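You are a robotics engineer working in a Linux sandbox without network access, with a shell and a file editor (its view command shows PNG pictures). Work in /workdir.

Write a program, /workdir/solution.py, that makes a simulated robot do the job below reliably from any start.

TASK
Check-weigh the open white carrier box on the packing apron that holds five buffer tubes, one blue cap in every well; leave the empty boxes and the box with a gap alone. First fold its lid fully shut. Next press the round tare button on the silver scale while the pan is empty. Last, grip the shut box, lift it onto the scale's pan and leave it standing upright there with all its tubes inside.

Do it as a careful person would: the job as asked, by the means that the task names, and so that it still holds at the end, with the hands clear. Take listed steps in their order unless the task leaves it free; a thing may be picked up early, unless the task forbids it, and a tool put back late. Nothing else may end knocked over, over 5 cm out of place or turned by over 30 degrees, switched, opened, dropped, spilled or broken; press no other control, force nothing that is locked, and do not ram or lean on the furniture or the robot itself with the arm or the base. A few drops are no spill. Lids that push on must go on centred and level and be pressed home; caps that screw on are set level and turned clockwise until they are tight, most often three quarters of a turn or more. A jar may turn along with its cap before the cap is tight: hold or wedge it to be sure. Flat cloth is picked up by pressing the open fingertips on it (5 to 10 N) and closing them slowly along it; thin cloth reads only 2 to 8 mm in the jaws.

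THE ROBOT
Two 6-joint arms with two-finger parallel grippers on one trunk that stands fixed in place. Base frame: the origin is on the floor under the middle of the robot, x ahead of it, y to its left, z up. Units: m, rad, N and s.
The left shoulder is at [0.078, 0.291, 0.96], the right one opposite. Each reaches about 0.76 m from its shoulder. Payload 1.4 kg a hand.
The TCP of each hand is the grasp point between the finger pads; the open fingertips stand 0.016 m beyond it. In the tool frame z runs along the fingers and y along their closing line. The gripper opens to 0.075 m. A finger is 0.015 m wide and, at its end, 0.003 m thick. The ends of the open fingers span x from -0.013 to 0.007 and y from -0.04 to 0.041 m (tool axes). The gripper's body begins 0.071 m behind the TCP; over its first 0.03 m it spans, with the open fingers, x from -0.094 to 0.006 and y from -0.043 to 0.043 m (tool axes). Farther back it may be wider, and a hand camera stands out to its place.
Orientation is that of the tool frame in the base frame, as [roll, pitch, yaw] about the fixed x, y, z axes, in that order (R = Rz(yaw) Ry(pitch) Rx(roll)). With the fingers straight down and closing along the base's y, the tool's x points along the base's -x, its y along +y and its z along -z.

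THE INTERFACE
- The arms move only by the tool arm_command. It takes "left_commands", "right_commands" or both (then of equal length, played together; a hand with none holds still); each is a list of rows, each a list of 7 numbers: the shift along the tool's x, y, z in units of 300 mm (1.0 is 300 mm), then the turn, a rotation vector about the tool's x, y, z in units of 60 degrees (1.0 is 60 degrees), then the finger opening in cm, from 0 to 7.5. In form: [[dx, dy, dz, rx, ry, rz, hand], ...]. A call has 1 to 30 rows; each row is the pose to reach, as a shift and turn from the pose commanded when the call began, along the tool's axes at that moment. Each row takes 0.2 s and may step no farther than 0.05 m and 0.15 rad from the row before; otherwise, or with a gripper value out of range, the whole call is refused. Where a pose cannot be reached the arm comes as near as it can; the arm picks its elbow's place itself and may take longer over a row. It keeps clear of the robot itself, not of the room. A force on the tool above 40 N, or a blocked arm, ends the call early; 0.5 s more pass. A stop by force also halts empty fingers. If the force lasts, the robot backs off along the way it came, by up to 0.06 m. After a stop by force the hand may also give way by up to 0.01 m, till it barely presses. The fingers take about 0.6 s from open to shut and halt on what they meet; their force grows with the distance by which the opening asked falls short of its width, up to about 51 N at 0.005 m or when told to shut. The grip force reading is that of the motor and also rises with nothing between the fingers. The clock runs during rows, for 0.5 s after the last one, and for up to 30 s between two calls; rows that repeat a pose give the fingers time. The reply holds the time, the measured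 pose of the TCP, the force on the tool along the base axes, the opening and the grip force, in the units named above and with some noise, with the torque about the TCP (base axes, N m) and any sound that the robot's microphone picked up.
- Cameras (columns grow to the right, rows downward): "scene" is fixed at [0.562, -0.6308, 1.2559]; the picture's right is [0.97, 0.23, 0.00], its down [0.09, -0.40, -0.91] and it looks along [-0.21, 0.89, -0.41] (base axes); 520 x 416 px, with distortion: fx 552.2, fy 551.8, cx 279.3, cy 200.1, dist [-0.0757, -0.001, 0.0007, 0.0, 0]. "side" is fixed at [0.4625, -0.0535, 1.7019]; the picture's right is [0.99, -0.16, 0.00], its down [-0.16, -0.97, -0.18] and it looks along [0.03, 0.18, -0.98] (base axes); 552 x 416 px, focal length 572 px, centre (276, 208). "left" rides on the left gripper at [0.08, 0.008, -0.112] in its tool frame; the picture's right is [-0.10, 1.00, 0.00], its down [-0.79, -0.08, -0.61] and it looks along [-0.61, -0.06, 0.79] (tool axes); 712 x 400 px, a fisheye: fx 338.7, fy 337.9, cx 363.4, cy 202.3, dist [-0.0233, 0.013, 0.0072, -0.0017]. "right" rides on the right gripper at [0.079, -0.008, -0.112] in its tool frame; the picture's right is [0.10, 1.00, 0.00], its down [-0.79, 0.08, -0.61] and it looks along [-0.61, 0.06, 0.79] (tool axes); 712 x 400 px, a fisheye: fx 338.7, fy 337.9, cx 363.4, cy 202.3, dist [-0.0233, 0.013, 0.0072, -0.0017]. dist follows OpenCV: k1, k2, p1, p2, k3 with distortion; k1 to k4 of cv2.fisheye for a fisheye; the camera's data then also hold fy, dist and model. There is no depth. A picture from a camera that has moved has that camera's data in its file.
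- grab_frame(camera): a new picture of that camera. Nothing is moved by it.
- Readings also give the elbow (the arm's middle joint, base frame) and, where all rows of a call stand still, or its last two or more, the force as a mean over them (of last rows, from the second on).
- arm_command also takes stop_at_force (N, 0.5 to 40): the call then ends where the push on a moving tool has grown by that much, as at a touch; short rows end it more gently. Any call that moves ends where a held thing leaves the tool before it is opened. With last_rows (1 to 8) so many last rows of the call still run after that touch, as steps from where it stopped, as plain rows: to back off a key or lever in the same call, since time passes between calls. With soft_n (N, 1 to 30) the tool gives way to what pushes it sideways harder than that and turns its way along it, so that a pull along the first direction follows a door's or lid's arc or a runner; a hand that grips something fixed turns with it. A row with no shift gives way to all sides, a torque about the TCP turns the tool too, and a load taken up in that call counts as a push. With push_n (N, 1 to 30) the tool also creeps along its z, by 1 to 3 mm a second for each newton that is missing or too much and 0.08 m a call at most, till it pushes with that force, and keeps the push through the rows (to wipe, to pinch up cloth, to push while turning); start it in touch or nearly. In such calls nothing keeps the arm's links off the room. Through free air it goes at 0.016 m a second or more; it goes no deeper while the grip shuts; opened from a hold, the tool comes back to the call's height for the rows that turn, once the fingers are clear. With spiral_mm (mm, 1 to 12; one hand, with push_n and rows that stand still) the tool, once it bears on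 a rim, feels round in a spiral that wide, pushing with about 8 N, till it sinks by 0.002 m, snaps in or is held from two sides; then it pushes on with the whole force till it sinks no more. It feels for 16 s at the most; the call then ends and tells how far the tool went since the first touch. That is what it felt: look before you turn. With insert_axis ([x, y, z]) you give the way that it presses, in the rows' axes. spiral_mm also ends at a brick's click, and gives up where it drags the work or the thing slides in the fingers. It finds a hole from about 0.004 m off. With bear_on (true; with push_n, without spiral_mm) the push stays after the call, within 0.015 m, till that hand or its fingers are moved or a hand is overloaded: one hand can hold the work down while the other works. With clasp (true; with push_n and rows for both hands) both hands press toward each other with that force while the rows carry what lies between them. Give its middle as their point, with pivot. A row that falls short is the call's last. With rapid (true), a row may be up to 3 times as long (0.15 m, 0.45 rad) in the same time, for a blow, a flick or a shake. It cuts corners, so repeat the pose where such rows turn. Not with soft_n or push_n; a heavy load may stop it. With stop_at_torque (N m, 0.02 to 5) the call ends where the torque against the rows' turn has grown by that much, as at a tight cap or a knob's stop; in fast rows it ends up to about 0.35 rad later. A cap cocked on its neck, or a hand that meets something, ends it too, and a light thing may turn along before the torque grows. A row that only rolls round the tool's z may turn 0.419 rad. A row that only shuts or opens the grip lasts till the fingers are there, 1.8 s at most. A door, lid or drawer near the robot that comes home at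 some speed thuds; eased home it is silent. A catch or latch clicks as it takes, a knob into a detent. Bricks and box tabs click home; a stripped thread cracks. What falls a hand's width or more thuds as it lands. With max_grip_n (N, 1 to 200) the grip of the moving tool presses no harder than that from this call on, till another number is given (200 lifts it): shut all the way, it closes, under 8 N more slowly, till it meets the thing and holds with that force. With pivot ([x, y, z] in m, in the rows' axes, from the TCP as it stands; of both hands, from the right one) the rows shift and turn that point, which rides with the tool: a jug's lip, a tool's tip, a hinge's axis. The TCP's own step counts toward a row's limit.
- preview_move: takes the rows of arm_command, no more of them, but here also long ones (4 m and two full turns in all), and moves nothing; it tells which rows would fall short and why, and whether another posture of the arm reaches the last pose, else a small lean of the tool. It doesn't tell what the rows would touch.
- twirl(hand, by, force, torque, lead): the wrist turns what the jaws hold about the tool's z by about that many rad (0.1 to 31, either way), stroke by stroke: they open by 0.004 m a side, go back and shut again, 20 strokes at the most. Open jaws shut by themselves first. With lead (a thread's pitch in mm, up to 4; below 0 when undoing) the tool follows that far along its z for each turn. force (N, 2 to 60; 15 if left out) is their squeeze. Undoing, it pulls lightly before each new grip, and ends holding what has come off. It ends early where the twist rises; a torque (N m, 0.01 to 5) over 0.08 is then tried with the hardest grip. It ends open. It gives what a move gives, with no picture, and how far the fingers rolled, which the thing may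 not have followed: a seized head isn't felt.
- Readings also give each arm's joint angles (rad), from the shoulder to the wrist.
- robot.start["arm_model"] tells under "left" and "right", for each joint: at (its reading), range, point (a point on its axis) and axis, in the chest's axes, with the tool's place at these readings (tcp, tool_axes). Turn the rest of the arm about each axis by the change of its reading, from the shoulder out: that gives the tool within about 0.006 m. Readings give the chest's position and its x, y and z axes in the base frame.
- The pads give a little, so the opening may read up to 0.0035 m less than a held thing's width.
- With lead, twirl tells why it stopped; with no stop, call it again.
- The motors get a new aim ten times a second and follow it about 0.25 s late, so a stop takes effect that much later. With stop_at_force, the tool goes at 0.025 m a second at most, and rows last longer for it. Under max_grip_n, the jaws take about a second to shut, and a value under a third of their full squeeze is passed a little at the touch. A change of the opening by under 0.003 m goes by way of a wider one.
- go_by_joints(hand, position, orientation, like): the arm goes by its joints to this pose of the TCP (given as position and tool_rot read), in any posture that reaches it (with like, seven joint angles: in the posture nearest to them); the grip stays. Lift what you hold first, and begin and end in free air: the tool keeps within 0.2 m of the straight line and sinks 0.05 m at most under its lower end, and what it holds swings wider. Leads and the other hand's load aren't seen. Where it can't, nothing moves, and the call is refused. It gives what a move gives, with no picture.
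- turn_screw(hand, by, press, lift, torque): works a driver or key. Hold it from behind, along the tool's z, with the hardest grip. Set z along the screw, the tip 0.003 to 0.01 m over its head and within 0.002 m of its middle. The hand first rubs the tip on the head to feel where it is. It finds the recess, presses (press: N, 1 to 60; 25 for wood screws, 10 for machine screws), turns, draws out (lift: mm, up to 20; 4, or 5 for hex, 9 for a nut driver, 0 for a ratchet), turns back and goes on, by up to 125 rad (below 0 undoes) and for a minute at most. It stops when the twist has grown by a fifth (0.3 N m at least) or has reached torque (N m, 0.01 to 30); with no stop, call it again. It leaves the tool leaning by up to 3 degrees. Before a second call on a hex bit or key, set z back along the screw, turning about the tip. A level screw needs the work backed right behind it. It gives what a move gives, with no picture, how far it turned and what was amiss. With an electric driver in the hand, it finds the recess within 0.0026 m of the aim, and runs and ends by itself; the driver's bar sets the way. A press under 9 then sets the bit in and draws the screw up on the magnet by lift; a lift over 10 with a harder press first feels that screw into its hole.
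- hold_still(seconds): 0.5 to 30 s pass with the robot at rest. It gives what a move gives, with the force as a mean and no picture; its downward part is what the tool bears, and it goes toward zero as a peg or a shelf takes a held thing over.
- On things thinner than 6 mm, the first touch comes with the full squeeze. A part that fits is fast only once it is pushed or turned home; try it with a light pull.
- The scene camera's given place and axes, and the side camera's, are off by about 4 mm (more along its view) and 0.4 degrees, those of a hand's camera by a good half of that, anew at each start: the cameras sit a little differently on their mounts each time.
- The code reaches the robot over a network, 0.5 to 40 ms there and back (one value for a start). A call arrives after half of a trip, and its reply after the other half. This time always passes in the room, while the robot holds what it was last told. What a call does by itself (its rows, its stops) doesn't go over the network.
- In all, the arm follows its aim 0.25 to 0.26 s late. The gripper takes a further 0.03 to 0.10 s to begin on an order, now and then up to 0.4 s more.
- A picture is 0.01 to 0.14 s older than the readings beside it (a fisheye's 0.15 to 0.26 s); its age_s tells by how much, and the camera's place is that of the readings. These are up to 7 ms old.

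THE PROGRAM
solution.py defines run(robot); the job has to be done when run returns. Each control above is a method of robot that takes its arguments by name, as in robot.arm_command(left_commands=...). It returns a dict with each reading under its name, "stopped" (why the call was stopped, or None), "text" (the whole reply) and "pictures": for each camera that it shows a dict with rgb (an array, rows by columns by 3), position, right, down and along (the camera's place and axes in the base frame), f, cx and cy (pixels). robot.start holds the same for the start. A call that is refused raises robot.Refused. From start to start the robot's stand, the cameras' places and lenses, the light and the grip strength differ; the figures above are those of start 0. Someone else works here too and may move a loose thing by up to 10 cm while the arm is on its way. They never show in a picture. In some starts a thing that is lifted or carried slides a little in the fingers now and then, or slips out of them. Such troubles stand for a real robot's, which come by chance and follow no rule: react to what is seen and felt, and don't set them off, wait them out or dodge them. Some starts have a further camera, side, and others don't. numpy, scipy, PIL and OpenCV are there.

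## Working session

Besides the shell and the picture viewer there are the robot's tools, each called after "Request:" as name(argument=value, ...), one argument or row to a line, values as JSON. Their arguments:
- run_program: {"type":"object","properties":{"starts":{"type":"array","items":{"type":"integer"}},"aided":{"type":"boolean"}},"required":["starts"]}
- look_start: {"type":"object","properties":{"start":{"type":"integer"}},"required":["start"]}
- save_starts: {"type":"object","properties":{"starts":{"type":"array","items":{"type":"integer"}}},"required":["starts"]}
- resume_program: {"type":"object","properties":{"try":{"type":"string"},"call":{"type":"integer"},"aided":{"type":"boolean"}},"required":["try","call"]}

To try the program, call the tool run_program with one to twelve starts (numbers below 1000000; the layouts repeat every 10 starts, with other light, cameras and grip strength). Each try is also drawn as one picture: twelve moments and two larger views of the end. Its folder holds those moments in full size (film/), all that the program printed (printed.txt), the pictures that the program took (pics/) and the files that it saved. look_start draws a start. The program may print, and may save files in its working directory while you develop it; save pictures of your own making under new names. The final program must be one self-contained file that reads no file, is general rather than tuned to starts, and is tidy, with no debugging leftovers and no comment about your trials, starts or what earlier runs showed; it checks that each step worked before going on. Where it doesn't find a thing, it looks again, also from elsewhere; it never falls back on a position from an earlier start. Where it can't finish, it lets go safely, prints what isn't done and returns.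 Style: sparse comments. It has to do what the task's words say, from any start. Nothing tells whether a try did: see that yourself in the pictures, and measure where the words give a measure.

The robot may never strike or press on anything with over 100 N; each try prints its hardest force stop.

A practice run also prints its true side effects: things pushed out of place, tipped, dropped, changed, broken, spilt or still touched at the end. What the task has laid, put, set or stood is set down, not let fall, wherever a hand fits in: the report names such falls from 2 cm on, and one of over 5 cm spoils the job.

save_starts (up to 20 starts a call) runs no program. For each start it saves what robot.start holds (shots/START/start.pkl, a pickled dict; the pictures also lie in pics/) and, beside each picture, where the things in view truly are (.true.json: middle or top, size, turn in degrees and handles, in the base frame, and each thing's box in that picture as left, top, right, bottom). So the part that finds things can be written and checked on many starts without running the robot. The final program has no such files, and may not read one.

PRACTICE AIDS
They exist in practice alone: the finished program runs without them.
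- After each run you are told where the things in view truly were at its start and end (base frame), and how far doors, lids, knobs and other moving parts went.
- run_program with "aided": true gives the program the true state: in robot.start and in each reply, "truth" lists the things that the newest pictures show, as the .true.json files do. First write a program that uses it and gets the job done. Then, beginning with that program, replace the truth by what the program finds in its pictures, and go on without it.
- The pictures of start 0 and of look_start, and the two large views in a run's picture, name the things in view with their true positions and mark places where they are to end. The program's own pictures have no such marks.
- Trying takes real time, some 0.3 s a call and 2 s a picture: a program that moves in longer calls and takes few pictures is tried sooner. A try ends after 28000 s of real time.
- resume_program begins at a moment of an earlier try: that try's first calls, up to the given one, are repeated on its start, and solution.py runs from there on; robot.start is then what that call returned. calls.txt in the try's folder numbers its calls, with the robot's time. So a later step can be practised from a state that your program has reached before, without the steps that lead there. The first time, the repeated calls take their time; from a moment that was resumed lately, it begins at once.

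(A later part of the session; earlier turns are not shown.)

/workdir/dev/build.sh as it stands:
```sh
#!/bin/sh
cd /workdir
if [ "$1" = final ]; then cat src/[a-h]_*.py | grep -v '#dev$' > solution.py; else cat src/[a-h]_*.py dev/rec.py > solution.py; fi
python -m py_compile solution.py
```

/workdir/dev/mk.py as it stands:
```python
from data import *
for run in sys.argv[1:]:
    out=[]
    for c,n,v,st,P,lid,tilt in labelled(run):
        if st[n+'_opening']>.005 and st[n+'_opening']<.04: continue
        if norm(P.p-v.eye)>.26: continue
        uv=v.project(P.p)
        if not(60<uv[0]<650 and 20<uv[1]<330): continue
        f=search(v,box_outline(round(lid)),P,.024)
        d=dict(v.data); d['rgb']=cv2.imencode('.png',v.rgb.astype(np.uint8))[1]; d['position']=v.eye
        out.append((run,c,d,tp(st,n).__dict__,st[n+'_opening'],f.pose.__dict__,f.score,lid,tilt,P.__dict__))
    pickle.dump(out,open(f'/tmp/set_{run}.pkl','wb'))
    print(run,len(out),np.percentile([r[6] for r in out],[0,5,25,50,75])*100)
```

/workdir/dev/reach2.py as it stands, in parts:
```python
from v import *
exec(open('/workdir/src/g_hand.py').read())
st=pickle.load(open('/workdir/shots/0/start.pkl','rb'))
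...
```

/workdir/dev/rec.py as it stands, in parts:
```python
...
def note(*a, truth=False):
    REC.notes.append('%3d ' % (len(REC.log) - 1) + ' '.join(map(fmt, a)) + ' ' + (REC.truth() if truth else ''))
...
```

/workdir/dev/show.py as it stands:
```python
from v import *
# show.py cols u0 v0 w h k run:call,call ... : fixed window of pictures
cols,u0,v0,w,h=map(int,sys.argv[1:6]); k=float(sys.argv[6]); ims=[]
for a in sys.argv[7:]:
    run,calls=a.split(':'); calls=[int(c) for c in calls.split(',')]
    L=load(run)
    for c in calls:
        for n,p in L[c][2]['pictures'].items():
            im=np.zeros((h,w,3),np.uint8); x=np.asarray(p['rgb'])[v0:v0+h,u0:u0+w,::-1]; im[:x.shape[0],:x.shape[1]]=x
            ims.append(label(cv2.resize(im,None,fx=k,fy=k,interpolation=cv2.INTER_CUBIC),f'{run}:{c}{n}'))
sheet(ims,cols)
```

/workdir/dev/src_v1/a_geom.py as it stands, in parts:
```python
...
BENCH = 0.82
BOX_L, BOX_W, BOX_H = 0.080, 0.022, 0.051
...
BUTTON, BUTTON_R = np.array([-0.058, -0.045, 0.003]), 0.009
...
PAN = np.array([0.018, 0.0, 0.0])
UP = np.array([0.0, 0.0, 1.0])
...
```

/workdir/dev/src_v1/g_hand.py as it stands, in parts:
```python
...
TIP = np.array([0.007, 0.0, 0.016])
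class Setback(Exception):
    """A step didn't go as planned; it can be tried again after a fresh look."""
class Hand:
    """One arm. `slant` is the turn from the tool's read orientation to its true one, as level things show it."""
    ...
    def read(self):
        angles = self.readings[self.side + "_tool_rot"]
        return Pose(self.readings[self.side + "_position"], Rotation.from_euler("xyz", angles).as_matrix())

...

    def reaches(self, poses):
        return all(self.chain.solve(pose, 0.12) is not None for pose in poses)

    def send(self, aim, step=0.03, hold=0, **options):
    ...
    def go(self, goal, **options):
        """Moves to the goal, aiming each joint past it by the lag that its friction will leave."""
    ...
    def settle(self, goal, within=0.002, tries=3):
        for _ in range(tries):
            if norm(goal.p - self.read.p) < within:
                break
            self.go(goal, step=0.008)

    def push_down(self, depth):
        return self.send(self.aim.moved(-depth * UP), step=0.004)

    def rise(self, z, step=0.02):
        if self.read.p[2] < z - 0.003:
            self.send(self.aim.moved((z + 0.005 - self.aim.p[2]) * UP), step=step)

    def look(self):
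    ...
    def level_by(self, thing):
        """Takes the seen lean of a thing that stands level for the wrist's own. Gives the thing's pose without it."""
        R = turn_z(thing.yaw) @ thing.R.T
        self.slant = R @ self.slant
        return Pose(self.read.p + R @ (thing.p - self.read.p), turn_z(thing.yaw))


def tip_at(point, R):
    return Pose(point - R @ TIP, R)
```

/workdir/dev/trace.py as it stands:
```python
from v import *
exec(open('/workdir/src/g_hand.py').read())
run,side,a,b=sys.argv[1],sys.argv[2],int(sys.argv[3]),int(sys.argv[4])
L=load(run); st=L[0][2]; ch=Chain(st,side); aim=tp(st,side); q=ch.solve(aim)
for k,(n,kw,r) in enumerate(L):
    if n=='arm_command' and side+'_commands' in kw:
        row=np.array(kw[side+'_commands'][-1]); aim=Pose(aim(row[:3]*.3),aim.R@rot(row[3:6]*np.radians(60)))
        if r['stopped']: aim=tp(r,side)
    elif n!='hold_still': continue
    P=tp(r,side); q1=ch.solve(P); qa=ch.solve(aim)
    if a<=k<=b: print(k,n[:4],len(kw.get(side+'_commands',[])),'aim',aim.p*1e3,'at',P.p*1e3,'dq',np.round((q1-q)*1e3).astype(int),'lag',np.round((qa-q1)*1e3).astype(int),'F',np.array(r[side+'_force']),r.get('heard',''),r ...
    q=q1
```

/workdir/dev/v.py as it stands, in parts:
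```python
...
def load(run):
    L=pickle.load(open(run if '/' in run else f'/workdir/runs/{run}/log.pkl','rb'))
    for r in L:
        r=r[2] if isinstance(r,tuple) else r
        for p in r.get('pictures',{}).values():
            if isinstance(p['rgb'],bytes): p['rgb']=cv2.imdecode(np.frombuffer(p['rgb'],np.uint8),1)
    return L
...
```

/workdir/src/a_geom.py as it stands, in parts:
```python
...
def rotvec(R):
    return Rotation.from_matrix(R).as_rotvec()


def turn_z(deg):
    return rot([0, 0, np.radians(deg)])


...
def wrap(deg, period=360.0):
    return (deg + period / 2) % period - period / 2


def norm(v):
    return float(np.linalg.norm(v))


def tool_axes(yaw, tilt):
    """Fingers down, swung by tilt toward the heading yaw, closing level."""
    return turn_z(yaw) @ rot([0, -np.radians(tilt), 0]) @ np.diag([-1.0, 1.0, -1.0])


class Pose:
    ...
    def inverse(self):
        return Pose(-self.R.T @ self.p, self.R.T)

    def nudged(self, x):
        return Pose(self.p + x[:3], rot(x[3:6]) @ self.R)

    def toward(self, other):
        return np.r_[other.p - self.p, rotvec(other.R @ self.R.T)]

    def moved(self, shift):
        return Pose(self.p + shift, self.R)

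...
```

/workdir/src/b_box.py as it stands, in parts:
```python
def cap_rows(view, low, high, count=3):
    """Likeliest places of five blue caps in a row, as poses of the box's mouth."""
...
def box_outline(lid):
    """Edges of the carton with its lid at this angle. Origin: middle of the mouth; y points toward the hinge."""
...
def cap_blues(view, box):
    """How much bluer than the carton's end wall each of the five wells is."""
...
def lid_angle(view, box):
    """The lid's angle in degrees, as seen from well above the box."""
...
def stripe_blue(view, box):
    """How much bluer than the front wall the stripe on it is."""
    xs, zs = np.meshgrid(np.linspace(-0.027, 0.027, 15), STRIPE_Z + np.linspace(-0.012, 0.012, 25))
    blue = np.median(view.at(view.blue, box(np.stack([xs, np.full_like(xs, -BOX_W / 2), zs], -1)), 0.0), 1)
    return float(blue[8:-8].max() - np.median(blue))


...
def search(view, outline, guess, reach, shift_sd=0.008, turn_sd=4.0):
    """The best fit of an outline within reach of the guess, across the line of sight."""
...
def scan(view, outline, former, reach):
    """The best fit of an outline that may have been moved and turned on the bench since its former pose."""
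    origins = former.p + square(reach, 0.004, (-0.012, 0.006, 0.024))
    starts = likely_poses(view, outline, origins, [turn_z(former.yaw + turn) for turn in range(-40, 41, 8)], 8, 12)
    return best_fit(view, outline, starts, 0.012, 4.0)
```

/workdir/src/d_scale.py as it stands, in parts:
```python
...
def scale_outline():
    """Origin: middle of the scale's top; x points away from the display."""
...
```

```bash
cd /workdir && cat > src/h_job.py <<'E'


CLEAR = BENCH + 0.13
WIDE = 0.075
OPEN_LID, TUCK_LID, SHUT_LID = 120, 42, 2.0
GRIP_DEPTH, GRIP_FORCE, CARRY_GAP = 0.018, 15, 0.012
# Fingertip places (y, z) in the box's frame. The path rises at first, so that friction helps the lid over its top.
SWING = [(0.038, 0.001), (0.031, 0.006), (0.024, 0.011), (0.019, 0.014), (0.014, 0.015), (0.009, 0.015),
         (0.005, 0.014), (0.002, 0.010), (0.001, 0.007)]
LOOKOUTS = [(0.40, 0.14, 20), (0.43, 0.03, 25), (0.42, 0.25, 20), (0.33, 0.14, 15), (0.49, 0.14, 30)]
FOOT = np.array([0.0, 0.0, -BOX_H])


def facing_away(box):
    """The box's pose turned, if need be, so that its x points away from the robot."""
    return Pose(box.p, turn_z(wrap(box.yaw, 180)))


def turned_round(box):
    return Pose(box.p, box.R @ turn_z(180))


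def is_full(view, box):
    blues = cap_blues(view, box)
    return blues.min() > max(0.08, 0.55 * np.median(blues))


def grasp(box, x, z, tilt):
    away = facing_away(box)
    return Pose(away([x, 0, z]), tool_axes(away.yaw, tilt))


class Job:
    def __init__(self, robot):
        readings = dict(robot.start)
        self.hands = self.left, self.right = Hand(robot, "left", readings), Hand(robot, "right", readings)
        self.box = self.scale = None
        self.lid = OPEN_LID
        self.front_known = self.tared = False

    def other(self, hand):
        return self.right if hand is self.left else self.left

    def choose(self, hands, options, poses_for):
        """The first hand and option, by the options' order, whose poses are all within reach. Parks the other hand."""
        for option in options:
            for hand in hands:
                if hand.reaches(poses_for(hand, option)):
                    self.park(self.other(hand))
                    return hand, option
        raise Setback("it is out of reach")

    def park(self, hand):
        hand.rise(CLEAR)
        hand.grip = WIDE
        rest = Pose([0.31, 0.24 * hand.out, 1.03], tool_axes(0, 10))
        if norm(hand.read.p - rest.p) > 0.04:
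            hand.go(rest)

    def lookouts(self, first):
        """Yields hands and their views of the apron, from one place after another."""
        for hand in (first, self.other(first)):
            hand.rise(CLEAR)
            self.park(self.other(hand))
            for x, y, tilt in LOOKOUTS:
                hand.grip = WIDE
                hand.go(Pose([x, y * hand.out, 1.02], tool_axes(-10 * hand.out, tilt)), hold=1)
                yield hand, hand.look()

    def outline(self):
        return box_outline(5 * round(self.lid / 5))

    def open_box_in(self, view):
        for _, guess in cap_rows(view, (0.38, -0.2), (0.76, 0.36)):
            guesses = [guess, turned_round(guess)]
            if self.front_known:
                guesses = [min(guesses, key=lambda pose: abs(wrap(pose.yaw - self.box.yaw)))]
            fit = max((search(view, self.outline(), pose, 0.009) for pose in guesses), key=lambda fit: fit.score)
            note('open?', _, fit.score, cap_blues(view, fit.pose) * 100, fit.pose)  #dev
            if fit.score > 0.5 and is_full(view, fit.pose):
                return fit
        return None

    def find_box(self):
        for hand, view in self.lookouts(self.left):
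            if self.lid > 95:
                fit = self.open_box_in(view)
            else:
                fit = scan(view, self.outline(), Pose([*self.box.p[:2], BENCH + BOX_H], self.box.R), 0.12)
                note('scan?', self.lid, fit.score, fit.pose, truth=True)  #dev
            if fit and fit.score > 0.5:
                self.box = hand.level_by(fit.pose)
                return
        raise Setback("the box is not in sight")

    def see_box(self, view, reach, least=0.45, shift_sd=0.008, turn_sd=(3, 2, 3)):
        """The box's pose in this view. Views from well above it also renew the lid's angle."""
        fit = search(view, self.outline(), self.box, reach, shift_sd, turn_sd)
        eye = fit.pose.inverse()(view.eye)
        if fit.score > 0.3 and eye[2] > 0.2 * norm(eye):
            lid = lid_angle(view, fit.pose)
            fit = max(fit, search(view, box_outline(5 * round(lid / 5)), self.box, reach, shift_sd, turn_sd), key=lambda fit: fit.score)
            if fit.score > least:
                self.lid = lid_angle(view, fit.pose)
        note('box', fit.score, 'lid', self.lid, 'd', self.box.inverse()(fit.pose.p) * 1e3, np.degrees(rotvec(self.box.R.T @ fit.pose.R)), truth=True)  #dev
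        if fit.score <= least:
            raise Setback("the box is not where it was")
        return fit.pose

    def fix_box(self, hand, far=False):
        view = hand.look()
        self.box = hand.level_by(self.see_box(view, 0.03, turn_sd=4) if far else self.see_box(view, 0.012))
        return view

    def follow_box(self, hand):
        """Keeps track of the box while a finger is on it."""
        pose = self.box.inverse() * self.see_box(hand.look(), 0.009, 0.35, (0.004, 0.008, 0.004), (4, 1.5, 2))
        if abs(pose.R[1, 2]) > np.sin(np.radians(6)):
            raise Setback("the box began to tip")
        self.box = self.box.moved(self.box.R[:, 1] * pose(FOOT)[1])

    def over_lid(self, x, y, z, tilt):
        """Fingertip pose with the fingers leant over the lid, so that they bear on its brim: a push near the hinge tips the box."""
        t, away = np.radians(tilt), facing_away(self.box)
        swing = np.degrees(np.arcsin((0.577 * np.cos(t) - 0.19) / np.sin(t))) * np.sign(away.R[:, 1] @ self.box.R[:, 1])
        return tip_at(self.box([0, y, z]) + x * away.R[:, 0], tool_axes(away.yaw + swing, tilt))

    def find_front(self):
        """Tells the front wall, opposite the hinge, by its blue stripe."""
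        def aside(tilt):
            away = facing_away(self.box)
            turn = 25 * np.sign(away.R[:, 1] @ self.box.R[:, 1])
            return Pose(self.box([0, -0.025, 0.065]) - 0.05 * away.R[:, 0], tool_axes(away.yaw + turn, tilt))

        blues = []
        while len(blues) < 2:
            hand, tilt = self.choose(self.hands, range(35, 61, 5), lambda hand, t: [aside(t)])
            hand.go(aside(tilt), hold=1)
            view = hand.look()
            pose = self.see_box(view, 0.03, turn_sd=4)
            blues.append(stripe_blue(view, pose))
            note('front', hand.side, tilt, blues[-1] * 100, cap_blues(view, pose) * 100)  #dev
            self.box = hand.level_by(pose)
            if blues[-1] > 0.04:
                break
            self.box = turned_round(self.box)
        else:
            if blues[1] > blues[0]:
                self.box = turned_round(self.box)
        self.front_known = True

    def swing_lid(self):
        hand, tilt = self.choose(self.hands, range(40, 61, 5), lambda hand, t: [
            self.over_lid(0.012, y, z, t) for y in (-0.01, 0.045) for z in (-0.01, 0.05)])
        note('swing', hand.side, tilt)  #dev
        hand.grip = 0
        hand.go(self.over_lid(-0.035, 0.01, 0.06, tilt), hold=1)
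        self.fix_box(hand, far=True)
        hand.go(self.over_lid(-0.005, 0.047, 0.045, tilt))
        hand.go(self.over_lid(0.005, 0.049, 0.02, tilt), step=0.015)
        self.fix_box(hand)
        hand.go(self.over_lid(0.005, 0.048, -0.002, tilt), step=0.008)
        self.fix_box(hand)
        hand.settle(self.over_lid(0.005, 0.046, -0.004, tilt), 0.003)
        for y, z in SWING:
            hand.go(self.over_lid(0.005, y, z, tilt), step=0.003)
            note('tip', self.box.inverse()(hand.pose(TIP)) * 1e3)  #dev
            self.follow_box(hand)
            if self.lid < 34:
                break
        hand.rise(self.box.p[2] + 0.045, 0.01)
        hand.go(self.over_lid(-0.04, 0, 0.04, tilt))
        self.fix_box(hand)

    def tuck_lid(self):
        def tip(x, z, tilt, turn=0):
            away = facing_away(self.box)
            return tip_at(self.box([0, -0.002, z]) + x * away.R[:, 0], tool_axes(away.yaw + turn, tilt))

        hand, tilt = self.choose(self.hands, range(30, 61, 5), lambda hand, t: [tip(0.015, z, t) for z in (-0.025, 0.04)])
        note('tuck', hand.side, tilt)  #dev
        hand.grip = 0
        hand.go(tip(-0.035, 0.04, tilt))
        self.fix_box(hand, far=True)
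        if self.lid > TUCK_LID + 5:
            return
        hand.go(tip(-0.002, 0.022, tilt), step=0.01)
        self.fix_box(hand)
        hand.settle(tip(-0.002, 0.014, tilt), 0.002)
        for _ in range(10):
            reply = hand.push_down(0.004)
            note('push', self.box.inverse()(hand.pose(TIP)) * 1e3, (hand.aim.p - hand.read.p) * 1e3, reply.get('heard', ''))  #dev
            self.follow_box(hand)
            if self.lid < SHUT_LID:
                hand.push_down(0.008)
                note('push', self.box.inverse()(hand.pose(TIP)) * 1e3, (hand.aim.p - hand.read.p) * 1e3)  #dev
                break
        hand.rise(self.box.p[2] + 0.045, 0.008)
        hand.go(tip(-0.04, 0.035, max(tilt, 40), 15))
        self.fix_box(hand, far=True)

    def shut_lid(self):
        for _ in range(6):
            if self.lid < SHUT_LID:
                return
            if self.lid > TUCK_LID:
                self.swing_lid()
            else:
                self.tuck_lid()
        raise Setback("the lid doesn't stay shut")

    def find_scale(self):
        for hand, view in self.lookouts(self.right):
            fit = find_scale(view, (0.3, -0.4), (0.72, 0.2))
            note('scale?', fit and (fit.score, fit.pose))  #dev
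            if fit and fit.score > 0.52:
                self.scale = hand.level_by(fit.pose)
                return
        raise Setback("the scale is not in sight")

    def see_scale(self, view, reach):
        fit = search(view, scale_outline(), self.scale, reach)
        note('scale', fit.score, 'd', (fit.pose(BUTTON) - self.scale(BUTTON)) * 1e3, np.degrees(rotvec(self.scale.R.T @ fit.pose.R)))  #dev
        if fit.score < 0.45:
            raise Setback("the scale is not where it was")
        return fit.pose

    def fix_scale(self, hand, reach):
        self.scale = hand.level_by(self.see_scale(hand.look(), reach))

    def tare(self):
        def tip(hand, z, tilt):
            return tip_at(self.scale(BUTTON + z * UP), tool_axes(-20 * hand.out, tilt))

        hand, tilt = self.choose((self.right, self.left), range(10, 51, 5),
                                 lambda hand, t: [tip(hand, z, t).moved((0.02, 0, 0)) for z in (-0.02, 0.07)])
        note('tare', hand.side, tilt)  #dev
        hand.grip = 0
        for z, reach in ((0.06, 0.024), (0.025, 0.012), (0.012, 0.009)):
            hand.go(tip(hand, z, tilt), step=0.03 if z > 0.05 else 0.01)
            self.fix_scale(hand, reach)
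        hand.settle(tip(hand, 0.006, tilt), 0.0015, 4)
        for _ in range(9):
            reply = hand.push_down(0.003)
            note('push', (self.scale.inverse()(hand.pose(TIP)) - BUTTON) * 1e3, (hand.aim.p - hand.read.p) * 1e3, reply.get('heard', ''))  #dev
            if "click" in str(reply.get("heard")):
                hand.push_down(0.006)
                self.tared = True
                break
        hand.rise(CLEAR)
        if not self.tared:
            raise Setback("the tare button didn't click")

    def on_pan(self, hand, turn):
        """The box's pose on the pan, its length turned toward the pan's by `turn`."""
        yaw = wrap(self.scale.yaw, 180) - turn * hand.out
        return Pose(self.scale(PAN + BOX_H * UP), turn_z(yaw + self.box.yaw - facing_away(self.box).yaw))

    def pick_up(self, hand, tilt):
        hand.grip = 0.06
        hand.go(grasp(self.box, -0.05, 0.07, tilt))
        self.fix_box(hand, far=True)
        hand.go(grasp(self.box, -0.005, 0.035, tilt), step=0.015)
        self.fix_box(hand)
        if self.lid > SHUT_LID + 3:
            raise Setback("the lid is not shut")
        for z in (0.005, -GRIP_DEPTH):
            hand.go(grasp(self.box, 0, z, tilt), step=0.008)
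            self.box = self.box.moved(self.see_close(hand).p - self.box.p)
        hand.settle(grasp(self.box, 0, -GRIP_DEPTH, tilt), 0.0015)
        hand.set_grip(BOX_W + 0.012)
        hand.set_grip(0, hold=6, max_grip_n=GRIP_FORCE)
        note('gripped', hand.opening * 1e3, hand.readings[hand.side + '_finger_force'])  #dev
        if not hand.holds(BOX_W):
            raise Setback("the fingers missed the box")
        self.box = self.see_close(hand)
        return hand.pose.inverse() * self.box

    def see_close(self, hand):
        return self.see_box(hand.look(), 0.006, 0.35, (0.003, 0.005, 0.003), (1.5, 1, 2))

    def see_held(self, hand, held):
        """How the box now sits in the fingers, where it can only slide along the pads."""
        if not hand.holds(BOX_W):
            raise Setback("the box slipped out")
        self.box = hand.pose * held
        now = hand.pose.inverse() * self.see_box(hand.look(), 0.012, 0.3, (0.005, 0.001, 0.008), (0.5, 3, 0.5))
        note('held', hand.opening * 1e3, now.p * 1e3)  #dev
        change = held.toward(now)
        return now if norm(change[:3]) > 0.003 or norm(change[3:]) > 0.05 else held

    def carry(self, hand, held, goal, height):
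        """Takes the box over the goal in stages, with its mouth at the given height."""
        start = hand.pose * held
        start = Pose([*start.p[:2], height], turn_z(start.yaw))
        way = start.toward(Pose([*goal.p[:2], height], goal.R))
        for share in np.linspace(0, 1, 2 + int(norm(way[:3]) / 0.08)):
            self.box = start.nudged(share * way)
            hand.go(self.box * held.inverse(), step=0.012)
            held = self.see_held(hand, held)
        return held

    def set_down(self, hand, held, goal):
        for z in (0.005, 0, -0.004):
            hand.go(goal.moved(z * UP) * held.inverse(), step=0.004)
            note('down', ((hand.pose * held).p - goal.p) * 1e3, (hand.aim.p - hand.read.p) * 1e3)  #dev
            if z > 0:
                held = self.see_held(hand, held)
        self.box = goal
        hand.look(); note(truth=True)  #dev
        hand.set_grip(BOX_W + 0.012, hold=2)
        hand.set_grip(0.06)
        hand.go(hand.pose.moved(0.05 * UP - 0.02 * facing_away(goal).R[:, 0]), step=0.01)

    def weigh(self):
        def poses_for(hand, option):
            tilt, turn = option
            goal = self.on_pan(hand, turn).moved((0.008, -0.008 * hand.out, 0))
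            return [grasp(box, x, z, tilt) for box, x in ((self.box, 0.01), (goal, 0)) for z in (-GRIP_DEPTH, 0.03)]

        options = [(tilt, turn) for turn in (60, 50, 40, 30) for tilt in range(35, 52, 4)] + [(55, 35), (55, 0)]
        hand, (tilt, turn) = self.choose(self.hands, options, poses_for)
        note('weigh', hand.side, tilt, turn)  #dev
        hand.rise(CLEAR)
        hand.grip = WIDE
        hand.go(grasp(self.on_pan(hand, turn), -0.08, 0.07, 25))
        self.fix_scale(hand, 0.03)
        held = self.pick_up(hand, tilt)
        former, height = Pose(self.box.p, turn_z(self.box.yaw)), self.scale.p[2] + BOX_H + CARRY_GAP
        try:
            held = self.carry(hand, held, self.on_pan(hand, turn), height)
            for reach in (0.024, 0.009):
                self.fix_scale(hand, reach)
                hand.settle(self.on_pan(hand, turn).moved(CARRY_GAP * UP) * held.inverse(), 0.003, 2)
        except Setback:
            if hand.holds(BOX_W):
                self.set_down(hand, self.carry(hand, held, former, height), former)
            raise
        self.set_down(hand, held, self.on_pan(hand, turn))
        self.check(hand)

    def check(self, hand):
        hand.grip = WIDE
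        hand.go(grasp(self.box, -0.07, 0.06, 28))
        view = hand.look()
        box, scale = self.see_box(view, 0.021, turn_sd=4), self.see_scale(view, 0.021)
        eye, foot = scale.inverse()(view.eye), scale.inverse()(box(FOOT))
        off = eye + (foot - eye) * eye[2] / (eye[2] - foot[2]) - PAN
        note('check', off * 1e3, foot[2] * 1e3, (scale.inverse() * box).lean)  #dev
        self.box = hand.level_by(box)
        if abs(off[0]) > 0.013 or abs(off[1]) > 0.022 or (scale.inverse() * box).lean > 10:
            raise Setback("the box doesn't stand in the middle of the pan")
        if self.lid > SHUT_LID + 3:
            raise Setback("the lid is not shut")

    def work(self):
        self.find_box()
        if not self.front_known:
            self.find_front()
        self.shut_lid()
        self.find_scale()
        if not self.tared:
            self.tare()
        self.weigh()

    def withdraw(self):
        for hand in self.hands:
            if hand.holds(BOX_W):
                hand.set_grip(0.06)
            hand.rise(CLEAR, 0.012)
        for hand in self.hands:
            self.park(hand)

    def left_undone(self):
        steps = ["shutting the lid"] * (self.lid > SHUT_LID + 3) + ["taring the scale"] * (not self.tared)
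        return ", ".join(steps + ["standing the box on the pan"])


def run(robot):
    job = Job(robot)
    for hand in job.hands:
        hand.rise(1.0)
    done = False
    for _ in range(6):
        try:
            job.work()
            done = True
        except (Setback, robot.Refused) as why:
            print("Setback:", why)
            note('SETBACK', why)  #dev
        try:
            job.withdraw()
        except (Setback, robot.Refused) as why:
            print("Setback:", why)
        if done:
            print("Done: the shut box stands on the tared scale.")
            return
    print("Not done:", job.left_undone())
E
python - <<'E'
s=open('/workdir/src/g_hand.py').read()
s=s.replace('''    def reaches(self, poses):''','''    def holds(self, width):
        return self.grip < width and abs(self.opening - width) < 0.005

    def reaches(self, poses):''')
s=s.replace('''    def push_down(self, depth):''','''    def set_grip(self, opening, hold=1, **options):
        self.grip = opening
        self.send(self.aim, hold=hold, **options)

    def push_down(self, depth):''')
s=s.replace("self.go(goal, step=0.008)","self.go(goal, step=0.004)")
open('/workdir/src/g_hand.py','w').write(s)
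E
dev/build.sh
```

```text
(no output)
```

Request:
run_program(
  starts=[6,7,10,11],
  aided=true,
)

```text
start 6: the program ran to its end; ended at 255 s after 210 calls; force stops 0; side effects: box tipped; packed box tipped; packed box tipped; packed box tipped; packed box tipped; packed box tipped; picture: runs/011_start6/film.png
truly, at the start (base frame, m): box lid middle [0.6, 0.167, 0.883], turned to 120.0 degrees (shut 0.0, open 115.0); check scale tare button middle [0.512, -0.095, 0.839], slid to -0.0 (shut 0.0, open 0.002); carrier box middle [0.6, 0.15, 0.845], turned 0.0 degrees; check scale pan top [0.588, -0.05, 0.838], turned -90.0 degrees; packed small tube middle [0.57, 0.15, 0.845], turned 0.0 degrees; packed small tube middle [0.585, 0.15, 0.845], turned 37.0 degrees; check scale middle [0.57, -0.05, 0.829], turned -90.0 degrees; packed small tube middle [0.6, 0.15, 0.845], turned 74.0 degrees; packed small tube middle [0.615, 0.15, 0.845], turned 111.0 degrees; packed small tube middle [0.63, 0.15, 0.845], turned 148.0 degrees
truly, at the end (base frame, m): box lid middle [0.56, -0.062, 0.852], turned to 57.4 degrees (shut 0.0, open 115.0); check scale tare button middle [0.512, -0.095, 0.839], slid to -0.0 (shut 0.0, open 0.002); carrier box middle [0.593, -0.045, 0.849], turned -64.0 degrees; check scale pan top [0.588, -0.05, 0.838], turned -90.0 degrees; packed small tube middle [0.592, -0.046, 0.848], turned -63.0 degrees; packed small tube middle [0.586, -0.032, 0.848], turned -62.0 degrees; packed small tube middle [0.599, -0.06, 0.848], turned 118.0 degrees; packed small tube middle [0.579, -0.019, 0.848], turned -61.0 degrees; packed small tube middle [0.606, -0.073, 0.848], turned 117.0 degrees; check scale middle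 [0.57, -0.05, 0.829], turned -90.0 degrees; loose small tube middle [0.69, -0.002, 0.826], turned 1.0 degrees; racked small tube middle [0.719, -0.074, 0.846], turned -147.0 degrees; racked small tube middle [0.721, -0.1, 0.846], turned -124.0 degrees; racked small tube middle [0.722, -0.126, 0.846], turned -101.0 degrees; racked small tube middle [0.723, -0.152, 0.846], turned -78.0 degrees; racked small tube middle [0.747, -0.099, 0.846], turned -9.0 degrees
truly, parts that move: box lid turns from 0 (shut) to 115 (open) degrees: 120 at the start, -0 to 120 on the way, 57.4 at the end; check scale tare button slides from 0 (shut) to 2 (open) mm: -0 at the start, -0 to 2 on the way, -0 at the end; box lid turns from 0 (shut) to 115 (open) degrees: 120 at the start, 120 to 120 on the way, 120 at the end; box lid turns from 0 (shut) to 115 (open) degrees: 120 at the start, 120 to 120 on the way, 120 at the end; top drawer slides from 0 (shut) to 340 (open) mm: 0 at the start, 0 to 0 on the way, 0 at the end; box lid turns from 0 (shut) to 115 (open) degrees: 120 at the start, 120 to 120 on the way, 120 at the end; box lid turns from 0 (shut) to 115 (open) degrees: 113.6 at the start, 113.5 to 113.6 on the way, 113.5 at the end; box lid turns from 0 (shut) to 115 (open) degrees: 95.1 at the start, 18.3 to 95.1 on the way, 18.3 at the end
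Setback: the scale is not where it was
Setback: the scale is not where it was
Setback: the scale is not where it was
Setback: the scale is not where it was
Setback: the scale is not where it was
Setback: the left hand was stopped: stopped in row 6 (left hand): the held thing left the tool; the commanded pose is now the measured one
Setback: the left hand was stopped: stopped in row 1 (left hand): the held thing left the tool; the commanded pose is now the measured one
Not done: standing the box on the pan

start 7: the program ran to its end; ended at 145 s after 155 calls; force stops 0; side effects: none; picture: runs/011_start7/film.png
truly, at the start (base frame, m): box lid middle [0.55, 0.067, 0.883], turned to 120.0 degrees (shut 0.0, open 115.0); check scale tare button middle [0.462, -0.195, 0.839], slid to -0.0 (shut 0.0, open 0.002); carrier box middle [0.55, 0.05, 0.845], turned 0.0 degrees; check scale pan top [0.538, -0.15, 0.838], turned -90.0 degrees; packed small tube middle [0.52, 0.05, 0.845], turned 0.0 degrees; packed small tube middle [0.535, 0.05, 0.845], turned 37.0 degrees; check scale middle [0.52, -0.15, 0.829], turned -90.0 degrees; packed small tube middle [0.55, 0.05, 0.845], turned 74.0 degrees; packed small tube middle [0.565, 0.05, 0.845], turned 111.0 degrees; packed small tube middle [0.58, 0.05, 0.845], turned 148.0 degrees; top drawer middle [0.492, 0.09, 0.655], slid to 0.0 (shut 0.0, open 0.34); loose small tube middle [0.64, -0.102, 0.826], turned 1.0 degrees
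truly, at the end (base frame, m): box lid middle [0.544, -0.154, 0.889], turned to -0.0 degrees (shut 0.0, open 115.0); check scale tare button middle [0.462, -0.195, 0.839], slid to -0.0 (shut 0.0, open 0.002); carrier box middle [0.542, -0.153, 0.863], turned 60.0 degrees; check scale pan top [0.538, -0.15, 0.838], turned -90.0 degrees; packed small tube middle [0.526, -0.178, 0.863], turned 59.0 degrees; packed small tube middle [0.534, -0.165, 0.863], turned 96.0 degrees; packed small tube middle [0.541, -0.152, 0.863], turned 133.0 degrees; check scale middle [0.52, -0.15, 0.829], turned -90.0 degrees; packed small tube middle [0.549, -0.139, 0.863], turned 171.0 degrees; packed small tube middle [0.557, -0.126, 0.863], turned -153.0 degrees; racked small tube middle [0.672, -0.226, 0.846], turned -101.0 degrees; racked small tube middle [0.671, -0.2, 0.846], turned -124.0 degrees; racked small tube middle [0.673, -0.252, 0.846], turned -78.0 degrees; racked small tube middle [0.669, -0.174, 0.846], turned -147.0 degrees; racked small tube middle [0.675, -0.278, 0.846], turned -55.0 degrees; loose small tube middle [0.64, -0.102, 0.826], turned 1.0 degrees
truly, parts that move: box lid turns from 0 (shut) to 115 (open) degrees: 120 at the start, -0 to 120 on the way, -0 at the end; check scale tare button slides from 0 (shut) to 2 (open) mm: -0 at the start, -0 to 2 on the way, -0 at the end; top drawer slides from 0 (shut) to 340 (open) mm: 0 at the start, 0 to 0 on the way, 0 at the end; box lid turns from 0 (shut) to 115 (open) degrees: 120 at the start, 95.1 to 120 on the way, 95.1 at the end; box lid turns from 0 (shut) to 115 (open) degrees: 120 at the start, 120 to 120 on the way, 120 at the end; check button slides from 0 (shut) to 4 (open) mm: -0 at the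 start, -0 to -0 on the way, -0 at the end; box lid turns from 0 (shut) to 115 (open) degrees: 120 at the start, 120 to 120 on the way, 120 at the end; box lid turns from 0 (shut) to 115 (open) degrees: 106.7 at the start, 21.8 to 106.7 on the way, 21.8 at the end
Done: the shut box stands on the tared scale.

start 10: the program ran to its end; ended at 177 s after 172 calls; force stops 0; side effects: none; picture: runs/011_start10/film.png
truly, at the start (base frame, m): box lid middle [0.6, 0.167, 0.883], turned to 120.0 degrees (shut 0.0, open 115.0); check scale tare button middle [0.512, -0.095, 0.839], slid to -0.0 (shut 0.0, open 0.002); carrier box middle [0.6, 0.15, 0.845], turned 0.0 degrees; check scale pan top [0.588, -0.05, 0.838], turned -90.0 degrees; check scale middle [0.57, -0.05, 0.829], turned -90.0 degrees; red-capped old-lot tube middle [0.73, -0.281, 0.83], turned -101.0 degrees; steel tray middle [0.735, -0.285, 0.828], turned -95.0 degrees; loose small tube middle [0.735, -0.311, 0.83], turned -78.0 degrees; loose small tube middle [0.736, -0.245, 0.83], turned -113.0 degrees; racked small tube middle [0.725, -0.178, 0.846], turned -55.0 degrees; racked small tube middle [0.723, -0.152, 0.846], turned -78.0 degrees; racked small tube middle [0.722, -0.126, 0.846], turned -101.0 degrees; print button middle [0.713, -0.515, 0.9], slid to -0.0 (shut 0.0, open 0.004); racked small tube middle [0.721, -0.1, 0.846], turned -124.0 degrees; tube rack middle [0.735, -0.125, 0.831], turned -87.0 degrees; racked small tube middle [0.749, -0.15, 0.846], turned 37.0 degrees
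truly, at the end (base frame, m): box lid middle [0.589, -0.05, 0.889], turned to 0.0 degrees (shut 0.0, open 115.0); check scale tare button middle [0.512, -0.095, 0.839], slid to -0.0 (shut 0.0, open 0.002); carrier box middle [0.591, -0.049, 0.863], turned -61.0 degrees; check scale pan top [0.588, -0.05, 0.838], turned -90.0 degrees; packed small tube middle [0.598, -0.062, 0.863], turned 51.0 degrees; check scale middle [0.57, -0.05, 0.829], turned -90.0 degrees; top drawer middle [0.542, 0.19, 0.655], slid to 0.0 (shut 0.0, open 0.34)
truly, parts that move: box lid turns from 0 (shut) to 115 (open) degrees: 120 at the start, -0 to 120 on the way, 0 at the end; check scale tare button slides from 0 (shut) to 2 (open) mm: -0 at the start, -0 to 2 on the way, -0 at the end; print button slides from 0 (shut) to 4 (open) mm: -0 at the start, -0 to -0 on the way, -0 at the end; box lid turns from 0 (shut) to 115 (open) degrees: 120 at the start, 120 to 120.3 on the way, 120.2 at the end; box lid turns from 0 (shut) to 115 (open) degrees: 120 at the start, 120 to 120 on the way, 120 at the end; top drawer slides from 0 (shut) to 340 (open) mm: 0 at the start, 0 to 0 on the way, 0 at the end; box lid turns from 0 (shut) to 115 (open) degrees: 120 at the start, 120 to 120 on the way, 120 at the end; box lid turns from 0 (shut) to 115 (open) degrees: 106.2 at the start, 21 to 106.2 on the way, 21 at the end
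Setback: the scale is not where it was
Done: the shut box stands on the tared scale.

start 11: the program ran to its end; ended at 145 s after 152 calls; force stops 0; side effects: none; picture: runs/011_start11/film.png
truly, at the start (base frame, m): box lid middle [0.55, 0.067, 0.883], turned to 120.0 degrees (shut 0.0, open 115.0); check scale tare button middle [0.462, -0.195, 0.839], slid to -0.0 (shut 0.0, open 0.002); carrier box middle [0.55, 0.05, 0.845], turned 0.0 degrees; check scale pan top [0.538, -0.15, 0.838], turned -90.0 degrees; check scale middle [0.52, -0.15, 0.829], turned -90.0 degrees; packed small tube middle [0.52, 0.05, 0.845], turned 0.0 degrees; packed small tube middle [0.535, 0.05, 0.845], turned 37.0 degrees; packed small tube middle [0.55, 0.05, 0.845], turned 74.0 degrees; packed small tube middle [0.565, 0.05, 0.845], turned 111.0 degrees; packed small tube middle [0.58, 0.05, 0.845], turned 148.0 degrees; loose small tube middle [0.64, -0.102, 0.826], turned 1.0 degrees
truly, at the end (base frame, m): box lid middle [0.542, -0.153, 0.889], turned to -0.0 degrees (shut 0.0, open 115.0); check scale tare button middle [0.462, -0.196, 0.839], slid to -0.0 (shut 0.0, open 0.002); carrier box middle [0.541, -0.152, 0.863], turned 58.0 degrees; check scale pan top [0.538, -0.15, 0.838], turned -90.0 degrees; packed small tube middle [0.524, -0.177, 0.863], turned 54.0 degrees; packed small tube middle [0.532, -0.164, 0.863], turned 92.0 degrees; packed small tube middle [0.54, -0.152, 0.863], turned 131.0 degrees; check scale middle [0.52, -0.15, 0.829], turned -90.0 degrees; packed small tube middle [0.549, -0.14, 0.863], turned 167.0 degrees; packed small tube middle [0.557, -0.126, 0.863], turned -156.0 degrees; racked small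 tube middle [0.672, -0.226, 0.846], turned -101.0 degrees; racked small tube middle [0.671, -0.2, 0.846], turned -124.0 degrees; racked small tube middle [0.673, -0.252, 0.846], turned -78.0 degrees; racked small tube middle [0.669, -0.174, 0.846], turned -147.0 degrees; racked small tube middle [0.675, -0.278, 0.846], turned -55.0 degrees; loose small tube middle [0.64, -0.102, 0.826], turned 1.0 degrees
truly, parts that move: box lid turns from 0 (shut) to 115 (open) degrees: 120 at the start, -0 to 120 on the way, -0 at the end; check scale tare button slides from 0 (shut) to 2 (open) mm: -0 at the start, -0 to 2 on the way, -0 at the end; box lid turns from 0 (shut) to 115 (open) degrees: 120 at the start, 118.9 to 120 on the way, 118.9 at the end; box lid turns from 0 (shut) to 115 (open) degrees: 120 at the start, 120 to 120 on the way, 120 at the end; top drawer slides from 0 (shut) to 340 (open) mm: 0 at the start, 0 to 0 on the way, 0 at the end; check button slides from 0 (shut) to 4 (open) mm: -0 at the start, -0 to -0 on the way, -0 at the end; box lid turns from 0 (shut) to 115 (open) degrees: 120 at the start, 120 to 120 on the way, 120 at the end; box lid turns from 0 (shut) to 115 (open) degrees: 103.7 at the start, 20.5 to 103.7 on the way, 20.5 at the end
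Done: the shut box stands on the tared scale.
```

```bash
cd /workdir && cut -c1-130 runs/011_start6/notes.txt | awk '/swing/{f=1} /tuck/{g=1} {if(!g||/scale|SETB|weigh|held|gripped|down|scan/) print}' ; grep -B4 -A2 SETB runs/011_start10/notes.txt | cut -c1-130
```

```text
  4 open? 0.11 0.70 [19.6 19.6 19.7 19.8 19.9] [594 157 859][ 2  4 -3] 
  7 box 0.76 lid 120 d [ 4.4  6.1 -5.2] [ 0.  -0.6  0.9] | lid 120.0 [600 150 845] 0 0
  7 front left 35 5.6 [28.5 28.7 28.8 28.6 28.1] 
  7 swing left 40 
 10 box 0.73 lid 120 d [ 1.2 -0.1 -3.6] [ 0.2 -0.8 -0. ] | lid 120.0 [600 150 845] 0 0
 14 box 0.74 lid 120 d [-2.5 -2.1  2.2] [0.5 0.8 0.6] | lid 120.0 [600 150 845] 0 0
 17 box 0.76 lid 120 d [-0.9 -2.4  1.2] [-1.   0.3 -0.4] | lid 120.0 [600 150 845] 0 0
 19 tip [ 4.9 38.6 -0. ] 
 21 box 0.80 lid 120 d [ 0.3  0.3 -0. ] [ 0.1 -0.1 -0.1] | lid 120.0 [600 150 845] 0 0
 22 tip [ 5.9 30.9  8.8] 
 24 box 0.80 lid 120 d [0.  0.3 0.2] [ 0.2 -0.   0. ] | lid 120.0 [600 150 845] 0 0
 25 tip [ 5.3 24.4 12.2] 
 27 box 0.74 lid 115 d [ 0.6 -2.1 -0.4] [ 1.  -0.4  0.2] | lid 113.5 [599 148 845] 0 0
 28 tip [ 5.1 19.  14.1] 
 30 box 0.71 lid 95 d [ 0.8 -1.1 -0. ] [ 0.4 -0.4  0.4] | lid 94.5 [599 147 845] 0 0
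 31 tip [ 4.4 14.6 14.6] 
 33 box 0.68 lid 85 d [ 1.5 -0.3 -0.1] [ 0.3 -0.5  0.5] | lid 81.6 [599 147 845] 0 0
 34 tip [ 4.6  8.7 13.3] 
 36 box 0.66 lid 65 d [-0.2 -0.1  1.1] [-0.   0.   0.7] | lid 65.9 [599 147 845] 0 0
 37 tip [ 5.7  5.8 13.6] 
 39 box 0.69 lid 55 d [ 0.7 -0.1  1. ] [ 0.5 -0.2  0.4] | lid 53.0 [599 147 845] 0 0
 40 tip [ 5.6  2.2 11.1] 
 42 box 0.64 lid 28.8 d [-0.4 -0.4  1.8] [ 0.2 -0.6  0.4] | lid 29.4 [599 147 845] 0 0
 46 box 0.74 lid 24.8 d [-1.4  0.4  2.6] [ 0.2 -0.5  0.6] | lid 26.0 [599 147 845] 0 0
 80 scale? (0.56 [561 -42 838][-2  0  4]) 
 83 scale 0.68 d [ 9.7 -5.8 -7.6] [ 2.9 -0.6 -0.5] 
 86 scale 0.65 d [ 0.6 -1.2  2.4] [-0.7  0.2 -0.5] 
 89 scale 0.66 d [-0.  -0.1 -0.6] [-0.1  0.3  0.2] 
 99 weigh left 47 60 
102 scale 0.26 d [ 37.  -12.7  14.9] [ 2.4  0.3 -0.9] 
102 SETBACK the scale is not where it was 
106 scan? 0.00 0.11 [734  44 896][-1  9 35] | lid -0.0 [602 147 845] 0 0
109 scan? 0.00 0.63 [612 156 874][ 2 -1 -1] | lid -0.0 [602 147 845] 0 0
113 scale? (0.51 [561 -43 838][-2  0  3]) 
116 scale? (0.46 [574 -46 832][-1 -1  3]) 
119 scale? (0.33 [412 -25 868][-5  3  2]) 
122 scale? (0.60 [558 -39 838][-2  0  3]) 
123 weigh left 43 60 
126 scale 0.31 d [-35.1   5.5 -14.8] [ 0.4 -2.2 -4. ] 
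126 SETBACK the scale is not where it was 
130 scan? 0.00 0.14 [715 154 888][  1   1 -11] | lid -0.0 [602 147 845] 0 0
133 scan? 0.00 0.63 [606 149 868][ 1  0 -2] | lid -0.0 [602 147 845] 0 0
137 scale? (0.58 [562 -38 840][0 0 4]) 
138 weigh left 47 60 
141 scale 0.31 d [-33.4   5.1 -14.2] [-1.7 -0.8 -5.3] 
141 SETBACK the scale is not where it was 
145 scan? 0.00 0.54 [606 145 861][-1  0 -2] | lid -0.0 [602 147 845] 0 0
149 scale? (0.57 [562 -37 840][0 0 4]) 
150 weigh left 47 60 
153 scale 0.34 d [-37.   -5.5 -33.1] [ 3.4 -8.6 -3. ] 
153 SETBACK the scale is not where it was 
157 scan? 0.00 0.52 [605 148 861][ 0  0 -2] | lid -0.0 [602 147 845] 0 0
161 scale? (0.45 [558 -42 851][-3 -4  0]) 
164 scale? (0.53 [575 -40 833][ 1 -1  3]) 
165 weigh left 47 60 
168 scale 0.27 d [39.8 -3.  16.4] [0.9 1.4 2.5] 
168 SETBACK the scale is not where it was 
172 scan? 0.00 0.55 [606 148 860][ 1  0 -1] | lid -0.0 [602 147 845] 0 0
176 scale? (0.58 [560 -39 837][-1  0  4]) 
177 weigh left 47 60 
180 scale 0.64 d [-2.6 -3.9 -7. ] [-0.3  1.5 -5.9] 
197 gripped 21.6 11.8 
202 held 21.0 [-4.4 -0.5 -2.3] 
205 held 21.0 [-5.  -0.4 -2.1] 
208 held 21.0 [-6.9 10.8 -2.3] 
209 SETBACK the left hand was stopped: stopped in row 6 (left hand): the held thing left the tool; the commanded pose is now the m
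101 push [2.9 1.8 3.2] [-2.7  0.4 -8.6]  
102 push [2.6 1.7 0.4] [-2.4  0.5 -8.8] click 
105 weigh left 51 60 
108 scale 0.36 d [ 20.8 -19.6   5.4] [ 6.7 -2.6  2. ] 
108 SETBACK the scale is not where it was 
112 scan? 0.00 0.54 [602 134 877][-2 -1 -3] | lid -0.0 [604 150 845] 0 0
116 scale? (0.65 [569 -53 839][-1  0 -1]) 
```

```bash
cd /workdir && grep -A30 '^180 ' runs/011_start6/notes.txt | cut -c1-150; cd dev; python trace.py 011_start6 left 196 212; python - <<'E'
from v import *
L=load('011_start6')
for k in range(196,len(L)):
    r=L[k][2]; print(k,L[k][0],r.get('t'),r.get('left_opening'),r.get('left_finger_force'),r.get('heard'),[ (x['centre'],x['yaw'],x['tilt']) for x in r.get('truth',[]) if x['name']=='carrier box' and x['centre'][0]<.66])
E
python show.py 3 0 0 712 400 0.72 011_start6:102,180,199,202,205,208
```

```text
180 scale 0.64 d [-2.6 -3.9 -7. ] [-0.3  1.5 -5.9] 
183 box 0.63 lid 0.00 d [2.1 7.1 3.3] [-0.3 -0.9  0.7] | lid -0.0 [602 147 845] 0 0
186 box 0.56 lid 0.00 d [ 0.3 -0.3 -0.1] [-0.2  0.3 -0. ] | lid -0.0 [602 147 845] 0 0
189 box 0.54 lid 0.00 d [-0.4  0.1  0.1] [ 0.  -0.1 -0.1] | lid -0.0 [602 147 845] 0 0
192 box 0.76 lid 0.00 d [-0.7 -0.3  1.1] [ 0.4  0.  -0. ] | lid -0.0 [602 147 845] 0 0
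197 gripped 21.6 11.8 
199 box 0.85 lid 0.00 d [ 1.  -2.3 -0.2] [ 0.3 -0.2  0. ] | lid -0.0 [602 147 846] 0 0
202 box 0.46 lid 0.00 d [ 3.5 -0.3 -7.6] [ 0.5 -2.  -0. ] | lid 0.8 [612 143 851] -1 6
202 held 21.0 [-4.4 -0.5 -2.3] 
205 box 0.54 lid 0.00 d [0.6 0.1 0.3] [-0.3 -0.  -0. ] | lid 0.9 [598  79 859] -21 4
205 held 21.0 [-5.  -0.4 -2.1] 
208 box 0.31 lid 0.00 d [ 1.8 11.3  1.6] [-0.2  2.7  0.1] | lid 52.3 [603  32 860] -41 50
208 held 21.0 [-6.9 10.8 -2.3] 
209 SETBACK the left hand was stopped: stopped in row 6 (left hand): the held thing left the tool; the commanded pose is now the measured one 
196 arm_command 239.2 0.0339 0.1 None [([0.602, 0.147, 0.845], 0.0, 0)]
197 arm_command 241.9 0.0216 11.8 None [([0.602, 0.147, 0.846], 0.0, 0)]
198 hold_still 242.9 0.0216 11.4 None [([0.602, 0.147, 0.846], 0.0, 0)]
199 grab_frame None None None None [([0.602, 0.147, 0.846], 0.0, 0)]
200 arm_command 245.0 0.021 15.1 None [([0.612, 0.143, 0.851], -1.0, 6)]
201 hold_still 246.0 0.021 14.3 None [([0.612, 0.143, 0.851], -1.0, 6)]
202 grab_frame None None None None [([0.612, 0.143, 0.851], -1.0, 6)]
203 arm_command 247.9 0.021 15.1 None [([0.598, 0.079, 0.859], -21.0, 4)]
204 hold_still 248.9 0.021 14.7 None [([0.598, 0.079, 0.859], -21.0, 4)]
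205 grab_frame None None None None [([0.598, 0.079, 0.859], -21.0, 4)]
206 arm_command 250.8 0.021 14.1 None [([0.603, 0.032, 0.86], -41.0, 50)]
207 hold_still 251.8 0.021 15.1 None [([0.603, 0.032, 0.86], -41.0, 50)]
208 grab_frame None None None None [([0.603, 0.032, 0.86], -41.0, 50)]
209 arm_command 254.3 0.0086 0.1 None [([0.593, -0.045, 0.849], -64.0, 90)]
210 arm_command 255.0 0.0 38.7 None [([0.593, -0.045, 0.849], -64.0, 90)]Traceback (most recent call last):
  File "/workdir/dev/trace.py", line 11, in <module>
    if a<=k<=b: print(k,n[:4],len(kw.get(side+'_commands',[])),'aim',aim.p*1e3,'at',P.p*1e3,'dq',np.round((q1-q)*1e3).astype(int),'lag',np.round((qa-q1)*1e3).astype(int),'F',np.array(r[side+'_force']),r.get('heard',''),r['stopped'] or '')
                                                                                                                                                  ~~^~~
TypeError: unsupported operand type(s) for -: 'NoneType' and 'float'
```

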